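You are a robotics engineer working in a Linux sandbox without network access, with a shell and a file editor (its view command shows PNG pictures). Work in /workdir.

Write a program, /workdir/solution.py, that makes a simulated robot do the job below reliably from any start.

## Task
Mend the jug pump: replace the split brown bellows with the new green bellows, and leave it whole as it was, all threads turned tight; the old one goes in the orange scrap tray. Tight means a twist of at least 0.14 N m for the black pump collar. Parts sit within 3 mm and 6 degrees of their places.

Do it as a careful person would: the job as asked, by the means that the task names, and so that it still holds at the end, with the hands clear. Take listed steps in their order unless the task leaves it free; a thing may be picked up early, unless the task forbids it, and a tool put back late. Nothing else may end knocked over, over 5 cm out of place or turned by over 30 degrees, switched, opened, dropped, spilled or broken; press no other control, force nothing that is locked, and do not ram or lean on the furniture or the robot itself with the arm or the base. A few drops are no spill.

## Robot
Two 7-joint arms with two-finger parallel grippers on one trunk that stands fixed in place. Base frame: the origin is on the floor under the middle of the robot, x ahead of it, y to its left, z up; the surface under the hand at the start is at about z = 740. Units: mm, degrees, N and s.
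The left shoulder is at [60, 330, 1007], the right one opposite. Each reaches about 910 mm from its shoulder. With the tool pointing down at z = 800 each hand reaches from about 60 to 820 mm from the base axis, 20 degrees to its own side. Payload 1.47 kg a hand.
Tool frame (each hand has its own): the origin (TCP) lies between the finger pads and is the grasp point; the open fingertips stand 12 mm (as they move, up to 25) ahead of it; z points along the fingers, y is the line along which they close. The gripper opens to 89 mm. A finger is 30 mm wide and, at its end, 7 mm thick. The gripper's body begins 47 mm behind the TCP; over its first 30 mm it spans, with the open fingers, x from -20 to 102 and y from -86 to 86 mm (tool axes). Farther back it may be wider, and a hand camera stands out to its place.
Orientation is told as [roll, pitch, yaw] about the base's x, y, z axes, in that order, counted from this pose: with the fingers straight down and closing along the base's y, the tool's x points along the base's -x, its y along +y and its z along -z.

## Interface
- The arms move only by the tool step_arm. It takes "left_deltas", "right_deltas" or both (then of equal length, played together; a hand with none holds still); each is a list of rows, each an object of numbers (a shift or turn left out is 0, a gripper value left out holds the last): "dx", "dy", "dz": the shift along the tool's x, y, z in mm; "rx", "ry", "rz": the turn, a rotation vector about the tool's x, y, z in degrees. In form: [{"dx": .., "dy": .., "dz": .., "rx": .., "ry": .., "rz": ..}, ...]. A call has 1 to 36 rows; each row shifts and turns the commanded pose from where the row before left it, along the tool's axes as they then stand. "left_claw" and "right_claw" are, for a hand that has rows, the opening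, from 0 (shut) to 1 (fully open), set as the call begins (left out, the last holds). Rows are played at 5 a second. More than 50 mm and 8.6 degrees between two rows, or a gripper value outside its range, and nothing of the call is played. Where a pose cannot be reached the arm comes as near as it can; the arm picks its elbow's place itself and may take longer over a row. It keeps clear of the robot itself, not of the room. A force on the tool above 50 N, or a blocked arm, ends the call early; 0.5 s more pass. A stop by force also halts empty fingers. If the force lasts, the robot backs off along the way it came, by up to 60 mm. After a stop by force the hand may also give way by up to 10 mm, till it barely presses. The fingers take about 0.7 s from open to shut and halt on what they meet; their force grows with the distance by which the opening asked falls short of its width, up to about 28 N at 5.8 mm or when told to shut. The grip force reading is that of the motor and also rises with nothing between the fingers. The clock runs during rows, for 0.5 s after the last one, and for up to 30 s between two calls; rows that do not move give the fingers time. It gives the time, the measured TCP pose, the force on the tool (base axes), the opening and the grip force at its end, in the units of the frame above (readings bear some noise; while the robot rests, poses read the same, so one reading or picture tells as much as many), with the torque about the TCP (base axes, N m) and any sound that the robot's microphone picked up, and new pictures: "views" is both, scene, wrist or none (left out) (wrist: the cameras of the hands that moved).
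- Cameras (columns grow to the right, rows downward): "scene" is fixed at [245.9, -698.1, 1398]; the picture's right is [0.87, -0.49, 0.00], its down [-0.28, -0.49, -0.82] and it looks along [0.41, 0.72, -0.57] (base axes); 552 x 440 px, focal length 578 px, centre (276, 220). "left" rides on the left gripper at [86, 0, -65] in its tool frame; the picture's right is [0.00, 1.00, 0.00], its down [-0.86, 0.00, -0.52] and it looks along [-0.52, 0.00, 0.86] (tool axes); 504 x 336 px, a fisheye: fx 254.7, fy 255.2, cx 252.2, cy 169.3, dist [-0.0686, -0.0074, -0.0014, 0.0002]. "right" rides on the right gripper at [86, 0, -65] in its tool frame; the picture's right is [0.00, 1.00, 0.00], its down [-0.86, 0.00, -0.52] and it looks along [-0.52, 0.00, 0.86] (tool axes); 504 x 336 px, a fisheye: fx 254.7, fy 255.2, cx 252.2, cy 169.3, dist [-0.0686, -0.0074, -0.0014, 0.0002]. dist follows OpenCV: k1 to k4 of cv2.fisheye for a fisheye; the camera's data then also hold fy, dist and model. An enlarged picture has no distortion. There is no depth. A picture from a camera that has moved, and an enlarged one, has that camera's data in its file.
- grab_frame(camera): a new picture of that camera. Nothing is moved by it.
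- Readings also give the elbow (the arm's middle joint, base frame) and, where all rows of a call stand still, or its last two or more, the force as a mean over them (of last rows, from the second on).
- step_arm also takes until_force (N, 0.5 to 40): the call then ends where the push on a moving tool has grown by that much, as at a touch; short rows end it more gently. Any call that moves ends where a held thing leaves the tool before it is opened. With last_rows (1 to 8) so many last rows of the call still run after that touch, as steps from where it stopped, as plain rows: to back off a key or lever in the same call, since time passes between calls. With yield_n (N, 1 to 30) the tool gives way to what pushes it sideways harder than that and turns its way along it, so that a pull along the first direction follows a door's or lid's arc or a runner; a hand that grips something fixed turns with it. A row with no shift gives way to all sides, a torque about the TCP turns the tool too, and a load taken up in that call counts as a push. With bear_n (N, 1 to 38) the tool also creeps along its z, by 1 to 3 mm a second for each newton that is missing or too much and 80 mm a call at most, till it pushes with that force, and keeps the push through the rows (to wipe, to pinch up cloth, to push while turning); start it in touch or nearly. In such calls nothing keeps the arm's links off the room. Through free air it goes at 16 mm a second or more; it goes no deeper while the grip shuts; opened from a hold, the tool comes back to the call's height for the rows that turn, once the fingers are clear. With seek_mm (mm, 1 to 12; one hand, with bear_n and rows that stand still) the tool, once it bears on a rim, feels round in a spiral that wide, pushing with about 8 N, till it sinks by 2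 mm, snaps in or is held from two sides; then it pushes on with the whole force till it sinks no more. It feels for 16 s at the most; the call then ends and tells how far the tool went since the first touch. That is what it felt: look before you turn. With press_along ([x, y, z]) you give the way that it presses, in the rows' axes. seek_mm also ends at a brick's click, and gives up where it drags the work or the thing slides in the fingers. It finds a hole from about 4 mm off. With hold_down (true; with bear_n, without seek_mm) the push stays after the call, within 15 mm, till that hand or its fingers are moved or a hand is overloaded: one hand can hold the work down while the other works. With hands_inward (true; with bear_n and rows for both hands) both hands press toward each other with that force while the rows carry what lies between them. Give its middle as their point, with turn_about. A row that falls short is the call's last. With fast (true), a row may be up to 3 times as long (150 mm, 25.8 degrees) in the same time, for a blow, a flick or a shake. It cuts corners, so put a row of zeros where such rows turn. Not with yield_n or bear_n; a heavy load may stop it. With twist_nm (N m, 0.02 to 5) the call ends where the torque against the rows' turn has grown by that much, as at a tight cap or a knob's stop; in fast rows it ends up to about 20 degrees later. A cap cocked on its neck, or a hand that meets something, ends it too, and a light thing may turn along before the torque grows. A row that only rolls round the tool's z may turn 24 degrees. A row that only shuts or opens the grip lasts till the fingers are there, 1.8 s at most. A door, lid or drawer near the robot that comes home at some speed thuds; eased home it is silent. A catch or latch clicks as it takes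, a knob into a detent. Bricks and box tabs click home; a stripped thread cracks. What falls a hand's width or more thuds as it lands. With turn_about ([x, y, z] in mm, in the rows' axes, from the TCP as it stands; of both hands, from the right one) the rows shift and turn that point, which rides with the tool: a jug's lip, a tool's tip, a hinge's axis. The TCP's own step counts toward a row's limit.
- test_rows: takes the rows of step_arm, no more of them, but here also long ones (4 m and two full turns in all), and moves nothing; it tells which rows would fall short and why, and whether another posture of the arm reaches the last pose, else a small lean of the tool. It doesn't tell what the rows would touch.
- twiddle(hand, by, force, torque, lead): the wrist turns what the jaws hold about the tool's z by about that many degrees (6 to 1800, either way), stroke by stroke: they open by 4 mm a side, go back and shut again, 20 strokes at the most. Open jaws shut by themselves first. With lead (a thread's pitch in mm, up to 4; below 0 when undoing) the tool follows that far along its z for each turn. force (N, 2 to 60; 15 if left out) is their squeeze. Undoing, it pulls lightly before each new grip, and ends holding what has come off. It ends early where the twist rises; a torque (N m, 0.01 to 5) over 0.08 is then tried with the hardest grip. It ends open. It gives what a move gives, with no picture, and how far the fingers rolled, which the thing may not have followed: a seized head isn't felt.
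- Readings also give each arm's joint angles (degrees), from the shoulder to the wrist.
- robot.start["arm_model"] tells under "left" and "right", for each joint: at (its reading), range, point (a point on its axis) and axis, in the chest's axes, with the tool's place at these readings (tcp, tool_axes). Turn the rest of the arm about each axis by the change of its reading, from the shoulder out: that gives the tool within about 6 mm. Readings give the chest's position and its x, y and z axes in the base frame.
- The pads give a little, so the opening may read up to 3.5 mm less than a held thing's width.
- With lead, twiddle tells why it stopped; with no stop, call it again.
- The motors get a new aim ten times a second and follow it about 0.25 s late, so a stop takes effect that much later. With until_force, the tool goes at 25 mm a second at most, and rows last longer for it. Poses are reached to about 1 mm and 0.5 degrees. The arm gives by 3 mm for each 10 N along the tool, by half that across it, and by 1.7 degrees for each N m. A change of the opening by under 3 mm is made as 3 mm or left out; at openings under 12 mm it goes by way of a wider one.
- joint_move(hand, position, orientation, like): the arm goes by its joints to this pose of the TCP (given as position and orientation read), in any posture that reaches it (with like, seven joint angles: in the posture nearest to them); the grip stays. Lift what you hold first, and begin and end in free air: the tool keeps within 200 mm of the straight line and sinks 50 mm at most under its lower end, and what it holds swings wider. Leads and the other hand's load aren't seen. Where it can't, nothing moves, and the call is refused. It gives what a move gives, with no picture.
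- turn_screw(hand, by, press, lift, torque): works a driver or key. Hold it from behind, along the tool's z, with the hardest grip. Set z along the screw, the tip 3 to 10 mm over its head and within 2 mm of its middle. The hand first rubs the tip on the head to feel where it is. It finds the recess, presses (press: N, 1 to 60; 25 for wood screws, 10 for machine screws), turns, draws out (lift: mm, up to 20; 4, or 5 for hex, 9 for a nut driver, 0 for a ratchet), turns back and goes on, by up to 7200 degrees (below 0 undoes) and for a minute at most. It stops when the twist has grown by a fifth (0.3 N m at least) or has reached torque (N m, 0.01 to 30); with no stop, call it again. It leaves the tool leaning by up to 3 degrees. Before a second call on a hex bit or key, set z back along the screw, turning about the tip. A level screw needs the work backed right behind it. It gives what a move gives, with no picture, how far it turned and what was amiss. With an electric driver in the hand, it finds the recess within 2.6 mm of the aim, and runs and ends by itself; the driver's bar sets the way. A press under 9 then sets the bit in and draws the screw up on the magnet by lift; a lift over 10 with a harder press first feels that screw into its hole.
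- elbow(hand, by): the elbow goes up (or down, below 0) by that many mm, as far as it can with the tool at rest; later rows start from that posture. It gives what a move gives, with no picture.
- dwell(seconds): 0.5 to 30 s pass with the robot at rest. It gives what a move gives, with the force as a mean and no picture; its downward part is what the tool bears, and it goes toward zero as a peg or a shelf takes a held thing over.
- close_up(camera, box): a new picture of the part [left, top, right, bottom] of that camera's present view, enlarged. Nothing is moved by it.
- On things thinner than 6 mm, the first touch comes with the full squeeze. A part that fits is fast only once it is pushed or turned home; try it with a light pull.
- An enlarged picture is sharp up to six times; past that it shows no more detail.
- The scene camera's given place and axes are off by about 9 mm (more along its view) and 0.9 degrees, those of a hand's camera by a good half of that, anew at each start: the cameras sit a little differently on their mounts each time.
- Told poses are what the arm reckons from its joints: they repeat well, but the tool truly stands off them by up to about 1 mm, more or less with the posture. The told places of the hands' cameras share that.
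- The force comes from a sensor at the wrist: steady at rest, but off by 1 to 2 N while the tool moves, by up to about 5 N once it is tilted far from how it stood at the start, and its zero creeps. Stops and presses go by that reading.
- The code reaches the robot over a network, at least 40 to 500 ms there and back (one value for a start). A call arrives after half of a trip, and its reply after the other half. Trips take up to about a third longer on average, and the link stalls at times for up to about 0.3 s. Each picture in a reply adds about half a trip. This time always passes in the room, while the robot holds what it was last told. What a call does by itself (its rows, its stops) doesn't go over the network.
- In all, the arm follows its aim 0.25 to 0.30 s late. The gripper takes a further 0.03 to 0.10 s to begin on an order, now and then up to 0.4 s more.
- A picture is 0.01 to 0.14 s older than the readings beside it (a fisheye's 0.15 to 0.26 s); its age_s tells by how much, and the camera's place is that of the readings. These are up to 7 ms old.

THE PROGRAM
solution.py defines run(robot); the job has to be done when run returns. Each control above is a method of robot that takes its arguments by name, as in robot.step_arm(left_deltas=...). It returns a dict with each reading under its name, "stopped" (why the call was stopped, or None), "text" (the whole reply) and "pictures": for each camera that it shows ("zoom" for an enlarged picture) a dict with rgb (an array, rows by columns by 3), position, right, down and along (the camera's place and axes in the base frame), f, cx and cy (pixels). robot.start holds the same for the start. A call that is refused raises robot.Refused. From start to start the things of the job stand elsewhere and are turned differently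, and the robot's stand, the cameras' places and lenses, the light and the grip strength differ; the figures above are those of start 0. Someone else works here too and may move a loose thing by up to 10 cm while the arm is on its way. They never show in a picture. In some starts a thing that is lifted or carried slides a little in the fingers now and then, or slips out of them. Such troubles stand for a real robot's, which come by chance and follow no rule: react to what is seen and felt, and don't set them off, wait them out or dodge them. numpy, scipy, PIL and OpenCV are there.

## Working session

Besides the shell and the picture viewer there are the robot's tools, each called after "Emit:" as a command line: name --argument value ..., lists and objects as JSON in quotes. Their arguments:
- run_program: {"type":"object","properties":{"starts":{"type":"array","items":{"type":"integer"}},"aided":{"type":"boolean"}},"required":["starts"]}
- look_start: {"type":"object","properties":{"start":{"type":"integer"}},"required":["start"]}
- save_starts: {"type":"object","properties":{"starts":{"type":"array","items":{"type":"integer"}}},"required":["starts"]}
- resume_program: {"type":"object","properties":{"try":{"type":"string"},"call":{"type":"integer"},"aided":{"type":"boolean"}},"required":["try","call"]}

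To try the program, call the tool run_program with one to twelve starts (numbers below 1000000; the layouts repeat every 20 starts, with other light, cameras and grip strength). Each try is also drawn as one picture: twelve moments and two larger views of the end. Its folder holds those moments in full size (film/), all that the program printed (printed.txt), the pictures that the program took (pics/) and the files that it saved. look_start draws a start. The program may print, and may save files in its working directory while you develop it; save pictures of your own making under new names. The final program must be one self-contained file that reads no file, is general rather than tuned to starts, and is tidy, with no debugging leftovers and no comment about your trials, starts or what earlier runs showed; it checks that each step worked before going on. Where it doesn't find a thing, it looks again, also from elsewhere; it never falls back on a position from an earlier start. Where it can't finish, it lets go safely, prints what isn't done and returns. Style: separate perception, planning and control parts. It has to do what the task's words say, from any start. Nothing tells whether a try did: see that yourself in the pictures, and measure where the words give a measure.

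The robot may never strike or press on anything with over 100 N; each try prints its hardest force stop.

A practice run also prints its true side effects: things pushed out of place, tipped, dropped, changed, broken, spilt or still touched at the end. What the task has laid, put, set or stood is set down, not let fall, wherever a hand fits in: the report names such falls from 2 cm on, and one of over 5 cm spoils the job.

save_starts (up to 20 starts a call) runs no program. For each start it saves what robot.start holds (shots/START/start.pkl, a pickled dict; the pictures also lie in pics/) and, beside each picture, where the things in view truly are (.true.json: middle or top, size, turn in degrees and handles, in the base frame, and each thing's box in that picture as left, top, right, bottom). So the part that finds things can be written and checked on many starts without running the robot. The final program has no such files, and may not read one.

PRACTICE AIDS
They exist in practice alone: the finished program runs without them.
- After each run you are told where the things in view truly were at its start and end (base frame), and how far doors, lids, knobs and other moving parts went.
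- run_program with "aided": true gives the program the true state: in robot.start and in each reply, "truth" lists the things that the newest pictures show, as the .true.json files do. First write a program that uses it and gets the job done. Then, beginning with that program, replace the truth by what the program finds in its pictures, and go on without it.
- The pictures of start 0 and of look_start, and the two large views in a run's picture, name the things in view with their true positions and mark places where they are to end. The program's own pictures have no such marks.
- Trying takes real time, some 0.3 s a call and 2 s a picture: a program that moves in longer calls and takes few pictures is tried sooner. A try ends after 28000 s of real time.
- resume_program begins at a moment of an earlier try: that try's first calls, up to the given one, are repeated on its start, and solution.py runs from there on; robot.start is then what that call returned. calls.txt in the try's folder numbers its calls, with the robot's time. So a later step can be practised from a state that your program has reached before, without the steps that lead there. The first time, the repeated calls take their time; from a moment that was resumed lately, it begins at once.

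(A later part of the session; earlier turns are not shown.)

```bash
cd /workdir; ls dev dev/src; cat dev/src/00_head.py
```

```text
dev:
e1.py
e2.py
e3.py
e4.py
e5.py
e6.py
e7.py
e8.py
kin.py
mk.sh
mont.py
pr.sh
src
tcol.py
tper.py
tplan.py
xlib.py

dev/src:
00_head.py
20_perception.py
30_planning.py
"""Mend the jug pump: swap its split bellows for the new one and screw it shut again.

One hand holds the pump's body while the other unscrews the collar. The collar and
the head are laid on the board, the old bellows goes in the tray, the new one in the
pump, and the head and the collar go back. Lengths are in mm, angles in degrees.

The file has four parts: geometry, perception, planning and control.
"""
from dataclasses import dataclass, field
from typing import NamedTuple

import cv2
import numpy as np
from scipy.optimize import least_squares
from scipy.spatial.transform import Rotation

# ======================================================================================
# Geometry, and what is known of the things
# ======================================================================================

UP = np.array([0.0, 0.0, 1.0])
TOOL_DOWN = np.diag([-1.0, 1.0, -1.0])


def heading(angle):
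    return np.array([np.cos(np.radians(angle)), np.sin(np.radians(angle)), 0.0])


def bearing(vector):
    return float(np.degrees(np.arctan2(vector[1], vector[0])))


def wrap(angle):
    return (angle + 180.0) % 360.0 - 180.0


def unit(vector):
    return vector / np.maximum(np.linalg.norm(vector, axis=-1, keepdims=True), 1e-9)


def at_height(point, z):
    return np.array([point[0], point[1], z], float)


def apart(a, b):
    """The distance between two points as seen from above."""
    return float(np.hypot(a[0] - b[0], a[1] - b[1]))


def spin(vector):
    """The matrix of a rotation vector."""
    return Rotation.from_rotvec(vector, degrees=True).as_matrix()


def spin_of(matrix):
    return Rotation.from_matrix(matrix).as_rotvec(degrees=True)


class Pose(NamedTuple):
    """A tool pose whose fingers close along a level line.

    At no lean the fingers point down and the camera stands out toward `side`; a lean
    of 90 makes them point toward `side`, with the camera on top.
    """
    point: np.ndarray
    side: float
    lean: float = 0.0

    @property
    def axes(self):
        cos, sin = np.cos(np.radians(self.lean)), np.sin(np.radians(self.lean))
        x, z = heading(self.side) * cos + UP * sin, heading(self.side) * sin - UP * cos
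        return np.column_stack([x, np.cross(z, x), z])

    def shifted(self, by):
        return self._replace(point=self.point + by)

    def raised_to(self, z):
        return self._replace(point=at_height(self.point, z))

    def toward(self, other, share):
        return Pose(*(a + (b - a) * share for a, b in zip(self, other)))


class Part(NamedTuple):
    """A round part of the pump."""
    name: str
    colour: str
    profile: tuple      # (height, radius) pairs of its outline, from the foot up
    width: float        # where the fingers take it
    grip: float         # the TCP's height over its foot when they do
    seat: float         # its foot's height over the pump's foot when it is fitted

    @property
    def height(self):
        return self.profile[-1][0]

    @property
    def radius(self):
        return max(radius for _, radius in self.profile)


BELLOWS_PROFILE = ((0, 17.5), (1.5, 19), (62, 19), (64, 17))
COLLAR = Part("collar", "black", ((0, 29), (20, 29)), 57.5, 23.5, 103)
HEAD = Part("head", "blue", ((0, 24.5), (2, 24.5), (2.01, 22.5), (34, 22.5), (40, 18)), 45, 30, 115)
OLD = Part("old bellows", "brown", BELLOWS_PROFILE, 38, 66.5, 75)
NEW = Part("new bellows", "green", BELLOWS_PROFILE, 38, 66.5, 75)

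BODY_HEIGHT, BODY_WIDTH, BODY_RADIUS = 115.0, 56.0, 34.0
PUMP_HEIGHT = HEAD.seat + HEAD.height
SPOUT_REACH, SPOUT_HEIGHT = 86.0, 82.0
THREAD_PITCH, THREAD_TURNS = 3.0, 2.0
TRAY_SIZE, TRAY_FLOOR = np.array([100.0, 120.0, 30.0]), 4.0
BOARD_SIZE = np.array([280.0, 440.0, 8.0])
TABLE_Z = 740.0
BOARD_Z = TABLE_Z + BOARD_SIZE[2]


class Placed(NamedTuple):
    """Where a round part is: the middle of its foot, and its axis from foot to top."""
    foot: np.ndarray
    axis: np.ndarray = UP

    @property
    def tilt(self):
        return float(np.degrees(np.arccos(np.clip(self.axis[2], -1.0, 1.0))))

    def middle(self, part):
        return self.foot + self.axis * part.height / 2


class Flat(NamedTuple):
    """Where a level thing is: the middle of its foot, and the way that it faces."""
    foot: np.ndarray
    facing: float

    @property
    def axes(self):
        return np.column_stack([heading(self.facing), heading(self.facing + 90), UP])

    def local(self, points):
        return (points - self.foot) @ self.axes


@dataclass
class Layout:
    """What is believed to be where. The pump faces the way of its spout."""
    board: Flat = None
    tray: Flat = None
    pump: Flat = None
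    loose: dict = field(default_factory=dict)

    def seat(self, part):
        return self.pump.foot + UP * part.seat

    def ground(self, point):
        """The height of whatever a thing at this place would stand on."""
        for flat, size, z in ((self.tray, TRAY_SIZE, BOARD_Z + TRAY_FLOOR),
                              (self.board, BOARD_SIZE, BOARD_Z)):
            if flat and np.all(np.abs(flat.local(point)[:2]) < size[:2] / 2):
                return z
        return TABLE_Z


class Unfinished(Exception):
    """A step can't be brought to its end."""
```

```bash
cd /workdir; cat dev/src/20_perception.py
```

```text
# ======================================================================================
# Perception
# ======================================================================================

COLOURS = {     # ranges of hue, saturation and value, once the colour cast is taken out
    "blue": ((203, 240), (0.40, 1.0), (0.08, 9.0)),
    "green": ((95, 152), (0.25, 1.0), (0.10, 9.0)),
    "teal": ((157, 195), (0.20, 0.7), (0.15, 9.0)),
    "orange": ((8, 28), (0.52, 1.0), (0.25, 9.0)),
    "brown": ((28, 50), (0.33, 0.8), (0.12, 9.0)),
    "black": ((0, 360), (0.0, 0.24), (0.0, 0.40)),
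    "white": ((0, 360), (0.0, 0.19), (0.36, 9.0)),
}
BODY_PROFILE = ((0, 34), (35, 34), (47, 28), (102, 28), (102.01, 24.5), (BODY_HEIGHT, 24.5))


def colour_mask(rgb, colour):
    hsv = cv2.cvtColor(np.ascontiguousarray(rgb, np.float32), cv2.COLOR_RGB2HSV)
    inside = np.ones(hsv.shape[:2], bool)
    for channel, (low, high) in enumerate(COLOURS[colour]):
        inside &= (hsv[..., channel] >= low) & (hsv[..., channel] <= high)
    return inside


def colour_gains(rgb):
    """Gains that make the greys of a picture neutral and equally bright in any light."""
    pixels = rgb.reshape(-1, 3).astype(float)
    top = pixels.max(axis=1)
    grey = pixels[(top > 70) & (top < 250) & (top - pixels.min(axis=1) < 0.25 * top)]
    return 0.62 / np.median(grey, axis=0) if len(grey) > 500 else np.full(3, 1 / 255)


class View:
    """A hand camera's picture. The mount (a shift and a turn in tool axes) corrects its pose."""

    def __init__(self, picture, tool_axes, mount, gains):
        self.picture, self.tool_axes, self.mount = picture, tool_axes, mount
        self.focal = np.array([picture["f"], picture.get("fy", picture["f"])])
        self.centre = np.array([picture["cx"], picture["cy"]])
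        self.dist = picture["dist"] if picture.get("model") == "fisheye" else None
        self.told_axes = np.column_stack([picture["right"], picture["down"], picture["along"]])
        if "rgb" in picture:
            self.rgb = cv2.GaussianBlur((picture["rgb"] * gains).astype(np.float32), (0, 0), 0.7)
            self.size = np.array(self.rgb.shape[1::-1])

    def frame(self, mount=None):
        mount = self.mount if mount is None else mount
        return (self.picture["position"] + self.tool_axes @ mount[:3],
                spin(self.tool_axes @ mount[3:]) @ self.told_axes)

    @property
    def position(self):
        return self.frame()[0]

    def bend(self, angle):
        return angle * np.polyval([*self.dist[::-1], 1.0], angle ** 2)

    def project(self, points, mount=None):
        position, axes = self.frame(mount)
        local = (np.atleast_2d(points) - position) @ axes
        if self.dist is None:
            return self.centre + self.focal * local[:, :2] / np.maximum(local[:, 2:], 1.0)
        angle = np.arctan2(np.linalg.norm(local[:, :2], axis=1), local[:, 2])
        return self.centre + self.focal * unit(local[:, :2]) * self.bend(np.minimum(angle, 1.5))[:, None]

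    def on_level(self, pixels, z):
        """The points at a height that these pixels show."""
        flat = (np.atleast_2d(pixels) - self.centre) / self.focal
        rays = np.c_[flat, np.ones(len(flat))]
        if self.dist is not None:
            angles = np.linspace(0, 1.5, 300)
            angle = np.interp(np.linalg.norm(flat, axis=1), self.bend(angles), angles)
            rays = np.c_[unit(flat) * np.sin(angle)[:, None], np.cos(angle)]
        position, axes = self.frame()
        rays = rays @ axes.T
        return position + rays * ((z - position[2]) / np.minimum(rays[:, 2], -0.05))[:, None]

    def scale(self, point):
        """Pixels to a mm at a point."""
        return self.focal[0] / np.linalg.norm(point - self.position)

    def shows(self, pixels, border=3):
        return np.all((pixels > border) & (pixels < self.size - 1 - border), axis=-1)

    def sample(self, pixels):
        pixels = pixels.astype(np.float32)
        return cv2.remap(self.rgb, pixels[..., 0], pixels[..., 1], cv2.INTER_LINEAR,
                         borderMode=cv2.BORDER_REPLICATE)

    def blobs(self, colour, least=25):
        """The outlines of the patches of a colour, the largest first."""
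        mask = cv2.morphologyEx(colour_mask(self.rgb, colour).astype(np.uint8), cv2.MORPH_OPEN, np.ones((2, 2)))
        outlines = cv2.findContours(mask, cv2.RETR_EXTERNAL, cv2.CHAIN_APPROX_NONE)[0]
        outlines = sorted((o for o in outlines if cv2.contourArea(o) >= least), key=cv2.contourArea)
        return [outline[:, 0].astype(np.float32) for outline in outlines[::-1]]


class Solid(NamedTuple):
    """A solid of revolution round the z axis; with no colour it only hides others."""
    profile: np.ndarray
    colour: str = None

    def rim(self, eye):
        """Points of its outline as seen from the eye, with the outline's tangents and normals."""
        profile = np.vstack([(self.profile[0, 0], 0), self.profile, (self.profile[-1, 0], 0)])
        edges = np.diff(profile, axis=0)
        normals = unit(np.c_[-edges[:, 1], edges[:, 0]])     # as (along the axis, outward)
        around = np.linspace(0, 2 * np.pi, 72, endpoint=False)
        radial = np.c_[np.cos(around), np.sin(around), np.zeros(len(around))]
        found = []
        for (height, radius), before, after in zip(self.profile, normals, normals[1:]):
            points = radial * radius + UP * height
            sides = [radial * normal[1] + UP * normal[0] for normal in (before, after)]
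            faces = [np.sum(side * (eye - points), axis=1) > 0 for side in sides]
            found.append(np.c_[points, np.cross(UP, radial), sides[0] + sides[1]][faces[0] != faces[1]])
        for (height, radius), edge, normal in zip(profile, edges, normals):
            cos = (radius - normal[0] / max(normal[1], 1e-6) * (eye[2] - height)) / max(np.hypot(*eye[:2]), 1e-6)
            if abs(cos) < 1 and edge[0] > 3:
                for sign in (-1, 1):
                    out = heading(bearing(eye) + sign * np.degrees(np.arccos(cos)))
                    run, outward = UP * edge[0] + out * edge[1], out * normal[1] + UP * normal[0]
                    found.append([np.r_[out * radius + UP * height + run * share, unit(run), outward]
                                  for share in np.arange(1.25, edge[0], 2.5) / edge[0]])
        return np.vstack(found)

    def crossed(self, points, eye, reach):
        """Whether the lines of sight to the points pass through it, within a reach about them."""
        line = points[:, None] + unit(eye - points)[:, None] * np.arange(*reach, 1.5)[:, None]
        radius = np.interp(line[..., 2], *self.profile.T, left=0, right=0)
        return np.any(np.hypot(line[..., 0], line[..., 1]) < radius - 0.3, axis=1)


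def solid_of(part, lift=0.0, seen=True):
    return Solid(np.array(part.profile, float) + (lift, 0), part.colour if seen else None)


def pump_solids(fitted, seen):
    """The pump with the parts that are fitted; `seen` tells whose outlines count."""
    body = Solid(np.array(BODY_PROFILE, float), "white" if "body" in seen else None)
    return [body] + [solid_of(part, part.seat, part in seen) for part in fitted]


def axes_along(axis):
    across = unit(np.cross(axis, (1.0, 0, 0) if abs(axis[0]) < 0.8 else (0, 1.0, 0)))
    return np.column_stack([across, np.cross(axis, across), axis])


def find_edges(view, solids, foot, axes, reach, hidden=None):
    """Matches the solids' outline with the picture's colour edges, within a reach in mm.

    Gives the outline's points (in the solids' axes), their normals in the picture, the
    edges' pixels, and how many points were looked for.
    """
    eye = (view.position - foot) @ axes
    matches, tried = [np.zeros((0, 7))], 0
    for solid in (solid for solid in solids if solid.colour):
        rim = solid.rim(eye)
        for other in solids:
            behind = -120 if other.colour == solid.colour else 0
            rim = rim[~other.crossed(rim[:, :3], eye, (behind, 150))]
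        points = rim[:, :3] @ axes.T + foot
        keep = view.shows(view.project(points), 5) & (True if hidden is None else ~hidden(points))
        rim, points = rim[keep], points[keep]
        if not len(rim):
            continue
        pixels = view.project(points)
        normals = unit(view.project(points + rim[:, 3:6] @ axes.T) - pixels)[:, ::-1] * (1, -1)
        outward = view.project(points + rim[:, 6:] @ axes.T) - pixels
        normals *= np.sign(np.sum(normals * outward, axis=1))[:, None]
        offset, found = edge_offsets(view, solid.colour, pixels, normals, reach * view.scale(points.mean(axis=0)))
        matches.append(np.c_[rim[:, :3], normals, pixels + normals * offset[:, None]][found])
        tried += len(rim)
    matches = np.vstack(matches)
    return matches[:, :3], matches[:, 3:5], matches[:, 5:], tried


def edge_offsets(view, colour, pixels, normals, reach):
    """How far along each normal the colour ends, and whether it does within the reach."""
    reach = max(reach, 2.0)
    steps = np.arange(-np.ceil(reach) - 7, np.ceil(reach) + 7.1, 0.5)
    strips = view.sample(pixels[:, None] + normals[:, None] * steps[:, None])
    inside = colour_mask(strips, colour).astype(np.float32)
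    contrast = cv2.filter2D(inside, -1, np.array([[1.0] * 5 + [0] + [-1.0] * 5]) / 5)
    merit = np.where((contrast > 0.7) & (np.abs(steps) <= reach + 1), contrast - np.abs(steps) / (4 * reach), -9)
    rough = merit.argmax(axis=1)
    slope = np.linalg.norm(np.gradient(strips, axis=1), axis=2)
    slope = np.where(np.abs(steps - steps[rough][:, None]) <= 3, slope, 0)
    weight = np.maximum(slope - 0.6 * slope.max(axis=1, keepdims=True), 1e-9 * slope)
    offset = weight @ steps / np.maximum(weight.sum(axis=1), 1e-12)
    return offset, (merit.max(axis=1) > -9) & (slope.max(axis=1) > 0.008)


class Fit(NamedTuple):
    placed: Placed
    support: float      # the share of the outline that lies on a matching edge
    mount: np.ndarray


MOUNT_SLACK = np.array([4.0, 4.0, 4.0, 0.5, 0.5, 0.5])
STANDING, LYING = (50, 50, 0.1, 0.02, 0.02, 0.02), (50, 50, 2, 3, 3, 50)


def fit_outline(views, solids, guess, slack=STANDING, reaches=(12, 6, 3, 1.5), slack_axes=np.eye(3),
                hidden=None, calibrate=False):
    """Moves solids from a guess till their outline lies on the edges in the views.

    The slack tells how far they may be expected to shift and turn. With `calibrate`,
    the camera's mount is found as well.
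    """
    start = axes_along(guess.axis)
    middle = UP * np.vstack([solid.profile for solid in solids if solid.colour])[:, 0].mean()
    slack = np.r_[slack, MOUNT_SLACK] if calibrate else np.array(slack, float)
    state = np.r_[np.zeros(6), views[0].mount] if calibrate else np.zeros(6)

    def unpack(values):
        axes = spin(slack_axes @ values[3:6]) @ start
        foot = guess.foot + slack_axes @ values[:3] + (start - axes) @ middle
        return foot, axes, values[6:] if calibrate else views[0].mount

    def misses(values):
        foot, axes, mount = unpack(values)
        return np.concatenate([
            np.sum((view.project(points @ axes.T + foot, mount) - edges) * normals, axis=1) / view.scale(foot + axes @ middle)
            for view, (points, normals, edges, _) in zip(views, matches)])

    def residuals(values, spread):
        miss = misses(values) / spread
        return np.r_[np.sign(miss) * np.sqrt(np.log1p(miss ** 2)) * spread / 0.6, values / slack]

    for reach in reaches:
        foot, axes, mount = unpack(state)
        for view in views:
            view.mount = mount
        matches = [find_edges(view, solids, foot, axes, reach, hidden) for view in views]
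        if sum(len(match[0]) for match in matches) < 12:
            return Fit(guess, 0.0, mount)
        state = least_squares(residuals, state, x_scale=slack, max_nfev=15, args=(reach / 4,)).x
    foot, axes, mount = unpack(state)
    close = max(0.7, 0.9 / min(view.scale(foot) for view in views))
    support = np.sum(np.abs(misses(state)) < close) / max(sum(match[3] for match in matches), 40)
    return Fit(Placed(foot, axes[:, 2]), float(support), mount)


def flat_from(points, size, z):
    """The rectangle of a known size round these points, facing ahead; None if they don't fit."""
    middle, sides, angle = cv2.minAreaRect(points[:, :2].astype(np.float32))
    if np.any(np.abs(np.sort(sides) - size[:2]) > 0.22 * size[:2]):
        return None
    facing = angle if sides[0] < sides[1] else angle + 90
    return Flat(at_height(middle, z), (facing + 90) % 180 - 90)


def find_board(views):
    points = [view.on_level(outline, BOARD_Z) for view in views for outline in view.blobs("teal", 600)]
    for chosen in [points] + [[one] for one in points] if points else []:
        board = flat_from(np.vstack(chosen), BOARD_SIZE, TABLE_Z)
        if board:
            return board
    return None


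def in_work_area(board, point):
    x, y, _ = board.local(point)
    return -BOARD_SIZE[0] / 2 - 120 < x < BOARD_SIZE[0] / 2 + 50 and abs(y) < BOARD_SIZE[1] / 2 + 150


def find_tray(view, board):
    for outline in view.blobs("orange", 300):
        tray = flat_from(view.on_level(outline, BOARD_Z + TRAY_SIZE[2] - 4), TRAY_SIZE, BOARD_Z)
        if tray and in_work_area(board, tray.foot):
            return tray
    return None


def blob_places(view, colour, height, area, layout):
    """Where patches of a colour and of about this area lie, at a height over the ground."""
    for outline in view.blobs(colour)[:8]:
        hull = cv2.convexHull(view.on_level(outline, BOARD_Z + height)[:, :2].astype(np.float32))
        moments = cv2.moments(hull)
        if 0.35 * area < moments["m00"] < 3.5 * area:
            point = np.array([moments["m10"], moments["m01"], 0.0]) / moments["m00"]
            if in_work_area(layout.board, point):
                spread = np.arctan2(2 * moments["mu11"], moments["mu20"] - moments["mu02"]) / 2
                yield at_height(point, layout.ground(point)), np.degrees(spread)


def find_pump(view, fitted, layout):
    """The pump anywhere in a view, by the colour of its topmost part, or of its body."""
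    top = fitted[-1] if fitted and COLLAR not in fitted else HEAD if fitted else None
    colour, height, area = (top.colour, top.seat + top.height - 14, 1700) if top else ("white", 60, 7000)
    solids = pump_solids(fitted, ("body", *fitted))
    fits = [fit_outline([view], solids, Placed(at_height(point, BOARD_Z)), (50, 50, 2, 0.02, 0.02, 0.02), (20, 12, 6, 3))
            for point, _ in blob_places(view, colour, height, area, layout)]
    return max((fit for fit in fits if fit.support > 0.4), key=lambda fit: fit.support, default=None)


def find_spout(views, foot, fitted):
    """The way that the spout points, and how clearly it is seen."""
    ways = np.arange(0.0, 360.0, 2.0)
    line = np.array([(40, 0, 70), (48, 0, 72), (56, 0, 74), (64, 0, 76), (72, 0, 77)], float)
    nozzle = np.array([(SPOUT_REACH, 0, 55)], float)
    turns = spin(ways[:, None] * UP)
    total = np.zeros(len(ways))
    for view in views:
        def share(points, colour):
            points = np.einsum("wij,pj->wpi", turns, points).reshape(-1, 3)
            pixels = view.project(points + foot)
            seen = view.shows(pixels)
            for solid in pump_solids(fitted, ()):
                seen &= ~solid.crossed(points, view.position - foot, (0, 200))
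            match = colour_mask(view.sample(pixels[None]), colour)[0]
            return (match & seen).reshape(len(ways), -1).mean(axis=1)
        beside = np.minimum(share(line + (0, 13, 0), "white"), share(line - (0, 13, 0), "white"))
        total += share(line, "white") - beside + share(nozzle, "blue")
    total = sum(np.roll(total, shift) for shift in range(-3, 4)) / 7
    return wrap(ways[total.argmax()]), float(total.max())


def find_part(view, part, layout):
    """A loose part anywhere in a view, standing or lying: the best fit, or None."""
    fits, solids = [], [solid_of(part)]
    for point, spread in blob_places(view, part.colour, part.height / 2, 2 * part.radius * max(part.height, 40), layout):
        fits.append(fit_outline([view], solids, Placed(point), (50, 50, 2, 0.02, 0.02, 0.02)))
        if fits[-1].support > 0.85:
            continue
        middle = view.on_level(view.project(point + UP * part.height / 2), point[2] + part.radius)[0]
        for way in spread + np.arange(0, 360, 45):
            guess = Placed(middle - heading(way) * part.height / 2, heading(way))
            fit = fit_outline([view], solids, guess, LYING)
            fits.append(fit._replace(support=fit.support - 0.08))
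    return max((fit for fit in fits if fit.support > 0.45), key=lambda fit: fit.support, default=None)


def find_held(view, part, point, axes, guess):
    """A part between the fingers, which let it slide and rock only along their faces."""
    def behind_fingers(points):
        local, eye = (points - point) @ axes, (view.position - point) @ axes
        share = (part.width / 2 - 1.5) / np.maximum(np.abs(local[:, 1]), 1e-6)
        near = np.abs(local[:, 1]) > part.width / 2 - 2.5
        cross = eye + (local - eye) * np.minimum(share, 1)[:, None]
        return near & (np.abs(cross[:, 0]) < 17) & (cross[:, 2] < 27)

    return fit_outline([view], [solid_of(part)], guess, (6, 1, 6, 0.3, 6, 0.02), (8, 5, 3, 1.5), axes, behind_fingers)
```

```bash
cd /workdir; cat dev/src/30_planning.py; cat dev/tplan.py
```

```text
# ======================================================================================
# Planning
# ======================================================================================

FULL_OPENING = 89.0
HOLD_HEIGHT, HOLD_LEAN, HOLD_SETBACK = 64.0, 86.0, 4.0
HOLD_STANDOFF = 35.0
STROKE = 90.0


def fingertip_lead(opening):
    """How far the fingertips stand ahead of the TCP."""
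    return float(np.interp(opening, (0, 38, 57, 76, 89), (25, 24, 21.5, 17, 12)))


class Arm:
    """One arm's kinematics, and its bulk as a set of balls (x, y, z, radius)."""

    HAND_BALLS = np.array([
        (0, -28, -72, 26), (0, 0, -72, 26), (0, 28, -72, 26), (0, -18, -105, 34), (0, 18, -105, 34),
        (0, 0, -150, 42), (0, 0, -200, 45), (0, 0, -245, 48),
        (-42, 0, -88, 16), (-42, 0, -106, 16), (60, 0, -103, 10), (93, 0, -78, 21)], float)
    HOLDING_POSTURES = ((17, 58, 52, 138, -136, 123, 152), (71, 56, -51, 137, 134, 121, -154))

    def __init__(self, start, name):
        model = start["arm_model"][name]
        chest, origin = np.array(start["chest axes"]).T, np.array(start["chest position"])
        self.name = name
        self.mirror = 1.0 if name == "left" else -1.0
        self.zero = np.array(model["at"])
        self.low, self.high = np.array(model["range"]).T
        self.pivots = np.array(model["point"]) @ chest.T + origin
        self.axes = unit(np.array(model["axis"]) @ chest.T)
        self.tcp = chest @ model["tcp"] + origin
        self.tool = chest @ np.array(model["tool_axes"]).T
        self.shoulder = self.pivots[0]
        self.rest = at_height(self.shoulder + heading(10 * self.mirror) * 330, 1130)

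    def forward(self, joints):
        """The TCP, the tool's axes, and a point and the axis of each joint."""
        turns = spin(self.axes * (joints - self.zero)[:, None])
        turn, shift, pivots, axes = np.eye(3), np.zeros(3), [], []
        for pivot, axis, own in zip(self.pivots, self.axes, turns):
            pivots.append(turn @ pivot + shift)
            axes.append(turn @ axis)
            shift = shift + turn @ (pivot - own @ pivot)
            turn = turn @ own
        return turn @ self.tcp + shift, turn @ self.tool, np.array(pivots), np.array(axes)

    def inverse(self, pose, seed):
        """Joint angles near the seed, and away from their ends, for a pose; or None."""
        joints, wanted = np.array(seed, float), pose.axes
        middle, half = (self.high + self.low) / 2, (self.high - self.low) / 2
        for count in range(40):
            point, axes, pivots, joint_axes = self.forward(joints)
            error = np.r_[(pose.point - point) / 300, np.radians(spin_of(wanted @ axes.T))]
            if count > 5 and np.abs(error).max() < 1e-3:
                return joints
            jacobian = np.r_[np.cross(joint_axes, point - pivots).T / 300, joint_axes.T]
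            solver = jacobian.T @ np.linalg.inv(jacobian @ jacobian.T + 1e-4 * np.eye(6))
            step = solver @ error
            if count < 5:
                step -= (np.eye(7) - solver @ jacobian) @ (0.3 * ((joints - middle) / half) ** 5)
            step *= min(1.0, 0.4 / max(np.abs(step).max(), 1e-9))
            joints = np.clip(joints + np.degrees(step), self.low, self.high)
        return None

    def slack(self, joints):
        return float(np.minimum(joints - self.low, self.high - joints).min())

    def outward(self, point):
        return bearing(point - self.shoulder)

    def wound(self, pose):
        """The same pose, with its side counted as the wrist has to turn to get there."""
        outward = self.outward(pose.point)
        return pose._replace(side=outward + wrap(pose.side - outward))

    def posture(self, pose):
        """The elbow-up posture for a pose with the fingers more or less down; or None."""
        outward = self.outward(pose.point)
        return self.inverse(pose, (-self.mirror * outward, 15, 0, 100, 0, 75,
                                   self.mirror * (pose.side - outward)))

    def hand_balls(self, point, axes, opening):
        gap, lead = opening / 2, fingertip_lead(opening)
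        finger = [(x, gap + 5, z, 6) for x in (-9, 9) for z in (lead - 6, lead - 20, lead - 34)]
        finger += [(0, gap + 18, lead - 45, 13), (0, gap + 28, -48, 13)]
        balls = np.vstack([finger, np.array(finger) * (1, -1, 1, 1), self.HAND_BALLS])
        return np.c_[balls[:, :3] @ axes.T + point, balls[:, 3]]

    def column_balls(self):
        return np.array([(*at_height(self.shoulder, z), 65.0) for z in (790, 860, 930, 1000)])

    def balls(self, joints, opening):
        """The hand's balls, and those of the links between shoulder and hand."""
        point, axes, pivots, joint_axes = self.forward(joints)
        shoulder, elbow, wrist = pivots[0], pivots[3], pivots[4]
        bend = wrist + joint_axes[4] * ((elbow - wrist) @ joint_axes[4])
        links = np.vstack([np.linspace(shoulder, elbow, 6)[1:], np.linspace(bend, wrist, 8)])
        return self.hand_balls(point, axes, opening), np.c_[links, np.full(len(links), 52.0)]


def rod_gap(balls, foot, axis, radius, length):
    along = (balls[:, :3] - foot) @ axis
    across = np.linalg.norm(balls[:, :3] - foot - along[:, None] * axis, axis=1)
    return block_gap(balls, np.c_[across - radius, np.abs(along - length / 2) - length / 2])


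def box_gap(balls, middle, axes, size):
    return block_gap(balls, np.abs((balls[:, :3] - middle) @ axes) - size / 2)


def block_gap(balls, beyond):
    """The least gap of the balls to a solid, from how far they lie beyond its faces."""
    distance = np.linalg.norm(np.maximum(beyond, 0), axis=1) + np.minimum(beyond.max(axis=1), 0)
    return float((distance - balls[:, 3]).min())


def balls_gap(a, b):
    distance = np.linalg.norm(a[:, None, :3] - b[None, :, :3], axis=2)
    return float((distance - a[:, None, 3] - b[None, :, 3]).min())


class Hold(NamedTuple):
    """A way for one hand to hold the pump from the side."""
    holder: str
    side: float
    high: np.ndarray    # the posture above it, from which the hand comes down


class Planner:
    """Chooses hands, wrist turns and places so that the arms keep clear of everything."""

    ROOMY = 30.0
    LEAFLET_LEAN, LEAFLET_SIZE = 25.0, np.array([200.0, 900.0, 310.0])

    def __init__(self, arms, layout):
        self.arms, self.layout = arms, layout

    def other(self, name):
        return "right" if name == "left" else "left"

    # ---- room ----

    def room(self, balls, ignore=()):
        """The least gap between these balls and the things on the table."""
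        layout, gaps = self.layout, [np.inf]
        if layout.board:
            axes = layout.board.axes @ spin((0, self.LEAFLET_LEAN, 0))
            edge = layout.board.foot + layout.board.axes[:, 0] * (BOARD_SIZE[0] / 2 + 15)
            middle = edge + axes @ (self.LEAFLET_SIZE * (0.5, 0, 0.5))
            gaps.append(box_gap(balls, middle, axes, self.LEAFLET_SIZE))
        if layout.tray and "tray" not in ignore:
            middle = layout.tray.foot + UP * TRAY_SIZE[2] / 2
            gaps.append(box_gap(balls, middle, layout.tray.axes, TRAY_SIZE))
        if layout.pump and "pump" not in ignore:
            pump = layout.pump
            gaps.append(rod_gap(balls, pump.foot, UP, BODY_RADIUS - 3, PUMP_HEIGHT))
            size = np.array([SPOUT_REACH + 8, 16, SPOUT_HEIGHT])
            gaps.append(box_gap(balls, pump.foot + pump.axes @ (size * (0.5, 0, 0.5)), pump.axes, size))
        for part, placed in layout.loose.items():
            if part not in ignore:
                gaps.append(rod_gap(balls, placed.foot, placed.axis, part.radius, part.height))
        return min(gaps)

    def resting_balls(self, name):
        arm = self.arms[name]
        joints = arm.posture(Pose(arm.rest, arm.outward(arm.rest)))
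        return np.vstack(arm.balls(joints, FULL_OPENING) + (arm.column_balls(),))

    def arm_room(self, name, joints, opening, others, ignore=()):
        """The least gap of an arm in a posture: to things, the table, itself and the other arm."""
        arm = self.arms[name]
        hand, links = arm.balls(joints, opening)
        both = np.vstack([hand, links])
        return min(self.room(both, ignore),
                   balls_gap(both, others) - 10,
                   balls_gap(np.vstack([hand, links[-3:]]), arm.column_balls()) - 10,
                   float((links[:, 2] - links[:, 3]).min()) - BOARD_Z)

    def pose_room(self, name, pose, opening, others, ignore=()):
        """As arm_room, for a pose; far below zero where it is out of reach."""
        arm = self.arms[name]
        joints = arm.posture(pose)
        if joints is None or arm.slack(joints) < 12 or joints[3] < 35:
            return -np.inf
        return self.arm_room(name, joints, opening, others, ignore)

    # ---- hands that work from above ----

    def best_pose(self, name, point, opening, others, ignore=(), near=None):
        """The wrist turn with the most room at a point: (room, pose)."""
        arm = self.arms[name]
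        best = (-np.inf, -np.inf, None)
        for turn in range(-140, 141, 20):
            pose = Pose(point, arm.outward(point) + turn)
            room = min(self.pose_room(name, pose, opening, others, ignore),
                       self.pose_room(name, pose.shifted(UP * 100), opening, others, ignore))
            score = min(room, self.ROOMY) - (0 if near is None else abs(pose.side - near) / 40)
            if score > best[0]:
                best = (score, room, pose)
        return best[1:]

    def hands_for(self, *points):
        """The hands, first the one that has less far to reach."""
        return sorted(self.arms, key=lambda name: max(apart(self.arms[name].shoulder, p) for p in points))

    def free_spot(self, name, part, others, start):
        """A place on the board where a part can be set down and taken up again."""
        board, spots = self.layout.board, []
        inner = BOARD_SIZE[:2] / 2 - part.radius - 15
        for x in np.linspace(-inner[0], inner[0], 9):
            for y in np.linspace(-inner[1], inner[1], 15):
                spot = at_height(board.foot + board.axes @ (x, y, 0), BOARD_Z)
                gap = self.room(np.array([(*(spot + UP * 15), part.radius)]), (part,))
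                behind = apart(spot, self.layout.pump.foot - heading(self.layout.pump.facing) * 110)
                reach = apart(spot, self.arms[name].shoulder)
                score = min(gap, 70) - max(0, 130 - behind) - max(0, reach - 560) / 2 - apart(spot, start) / 12
                spots.append((score, gap, spot))
        best = (-np.inf, None)
        for score, gap, spot in sorted(spots, key=lambda entry: -entry[0])[:40]:
            if score < best[0]:
                break
            room, _ = self.best_pose(name, spot + UP * part.grip, FULL_OPENING, others, (part,))
            score -= 4 * max(0, self.ROOMY - 5 - room)
            if score > best[0] and gap > 10:
                best = (score, spot)
        if best[1] is None:
            raise Unfinished(f"there is no room to set the {part.name} down")
        return best[1]

    # ---- the hand that holds the pump ----

    def hold_pose(self, side, setback=HOLD_SETBACK, height=HOLD_HEIGHT):
        return Pose(self.layout.pump.foot + UP * height - heading(side) * setback, side, HOLD_LEAN)

    def swing(self, name, high):
        """The postures on the way between an arm's rest and a high holding posture."""
        arm = self.arms[name]
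        rest = arm.posture(Pose(arm.rest, arm.outward(arm.rest) + arm.mirror * np.clip(high[6], -140, 140)))
        return np.linspace(rest, high, int(np.abs(high - rest).max() / 25) + 2)

    def holds(self):
        """The ways to hold the pump, the best first."""
        pump, found = self.layout.pump, []
        for name, arm in self.arms.items():
            others = self.resting_balls(self.other(name))
            for off_spout in range(-45, 46, 9):
                for seed in arm.HOLDING_POSTURES:
                    rated = self.rate_hold(name, pump.facing + off_spout, seed, others)
                    if rated:
                        found.append((rated[0] - abs(off_spout) / 10 - max(0, abs(off_spout) - 36), rated[1]))
        return [hold for _, hold in sorted(found, key=lambda entry: -entry[0])]

    def rate_hold(self, name, side, seed, others):
        arm, worker = self.arms[name], self.other(name)
        poses = [self.hold_pose(side)] + [self.hold_pose(side, HOLD_STANDOFF, height)
                                          for height in (HOLD_HEIGHT, 190, 330)]
        postures = []
        for pose in poses:
            seed = arm.inverse(pose, seed)
            if seed is None:
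                return None
            postures.append(seed)
        elbow = arm.forward(postures[0])[2][3]
        slack = min(arm.slack(joints) for joints in postures)
        if slack < 5 or elbow[2] < arm.shoulder[2]:
            return None
        room = min(self.arm_room(name, joints, FULL_OPENING, others, ("pump",)) for joints in postures)
        if room < 0:
            return None
        swing = min(self.arm_room(name, joints, FULL_OPENING, others)
                    for joints in self.swing(name, postures[-1]))
        links = np.vstack([arm.balls(postures[0], BODY_WIDTH)[1], arm.column_balls()])
        top = self.arms[worker].wound(Pose(self.layout.seat(COLLAR) + UP * COLLAR.grip, side))
        work = min(self.pose_room(worker, top._replace(side=top.side + turn).shifted(UP * lift),
                                  FULL_OPENING, links, ("pump",))
                   for turn in (-STROKE / 2, STROKE / 2) for lift in (0, 100))
        if min(swing, work) < 0:
            return None
        score = min(room, 25) + min(slack, 18) * 1.5 + min(swing, 40) / 2 + min(work, 40) / 2
        return score, Hold(name, side, postures[-1])

import pickle,json,time,sys
exec(open('src/00_head.py').read()+open('src/30_planning.py').read())
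np.set_printoptions(precision=0,suppress=True,linewidth=170)
def lay(s):
    T={}
    for c in ['scene','left','right']:
        for t in json.load(open(f'../shots/{s}/pics/000_{c}.true.json'))['things']:
            if 'centre' in t: T[t['name']]=t
    L=Layout(); b=T['teal drying board']; L.board=Flat(at_height(b['centre'],740),b['yaw']+90)
    t=T.get('orange scrap tray',dict(centre=[520,-150],yaw=-90)); L.tray=Flat(at_height(t['centre'],748),t['yaw'])
    L.pump=Flat(at_height(T['blue pump head']['centre'],748),T['white pump body']['yaw']+90)
    L.loose[NEW]=Placed(at_height(T['new green bellows']['centre'],748)); return L
if __name__=='__main__':
  for s in range(20):
    st=pickle.load(open(f'../shots/{s}/start.pkl','rb')); L=lay(s)
    P=Planner({n:Arm(st,n) for n in ('left','right')},L); t=time.time(); H=P.holds()
    if not H: print(s,'NONE'); continue
    h=H[0]; A=P.arms[h.holder]; q=h.high
    for z in (190,64): q=A.inverse(P.hold_pose(h.side,4,z),q)
    oth=np.vstack(A.balls(q,56)+(A.column_balls(),)); w=P.other(h.holder)
    sp=P.free_spot(w,COLLAR,oth,L.pump.foot); room=P.best_pose(w,sp+UP*23,89,oth)[0]
    print(s,len(H),h.holder,round(h.side),round(L.pump.facing),q,round(P.arm_room(h.holder,q,89,P.resting_balls(w),('pump',))),round(A.slack(q)),L.pump.foot[:2],sp[:2],round(room),round(time.time()-t,1))
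```

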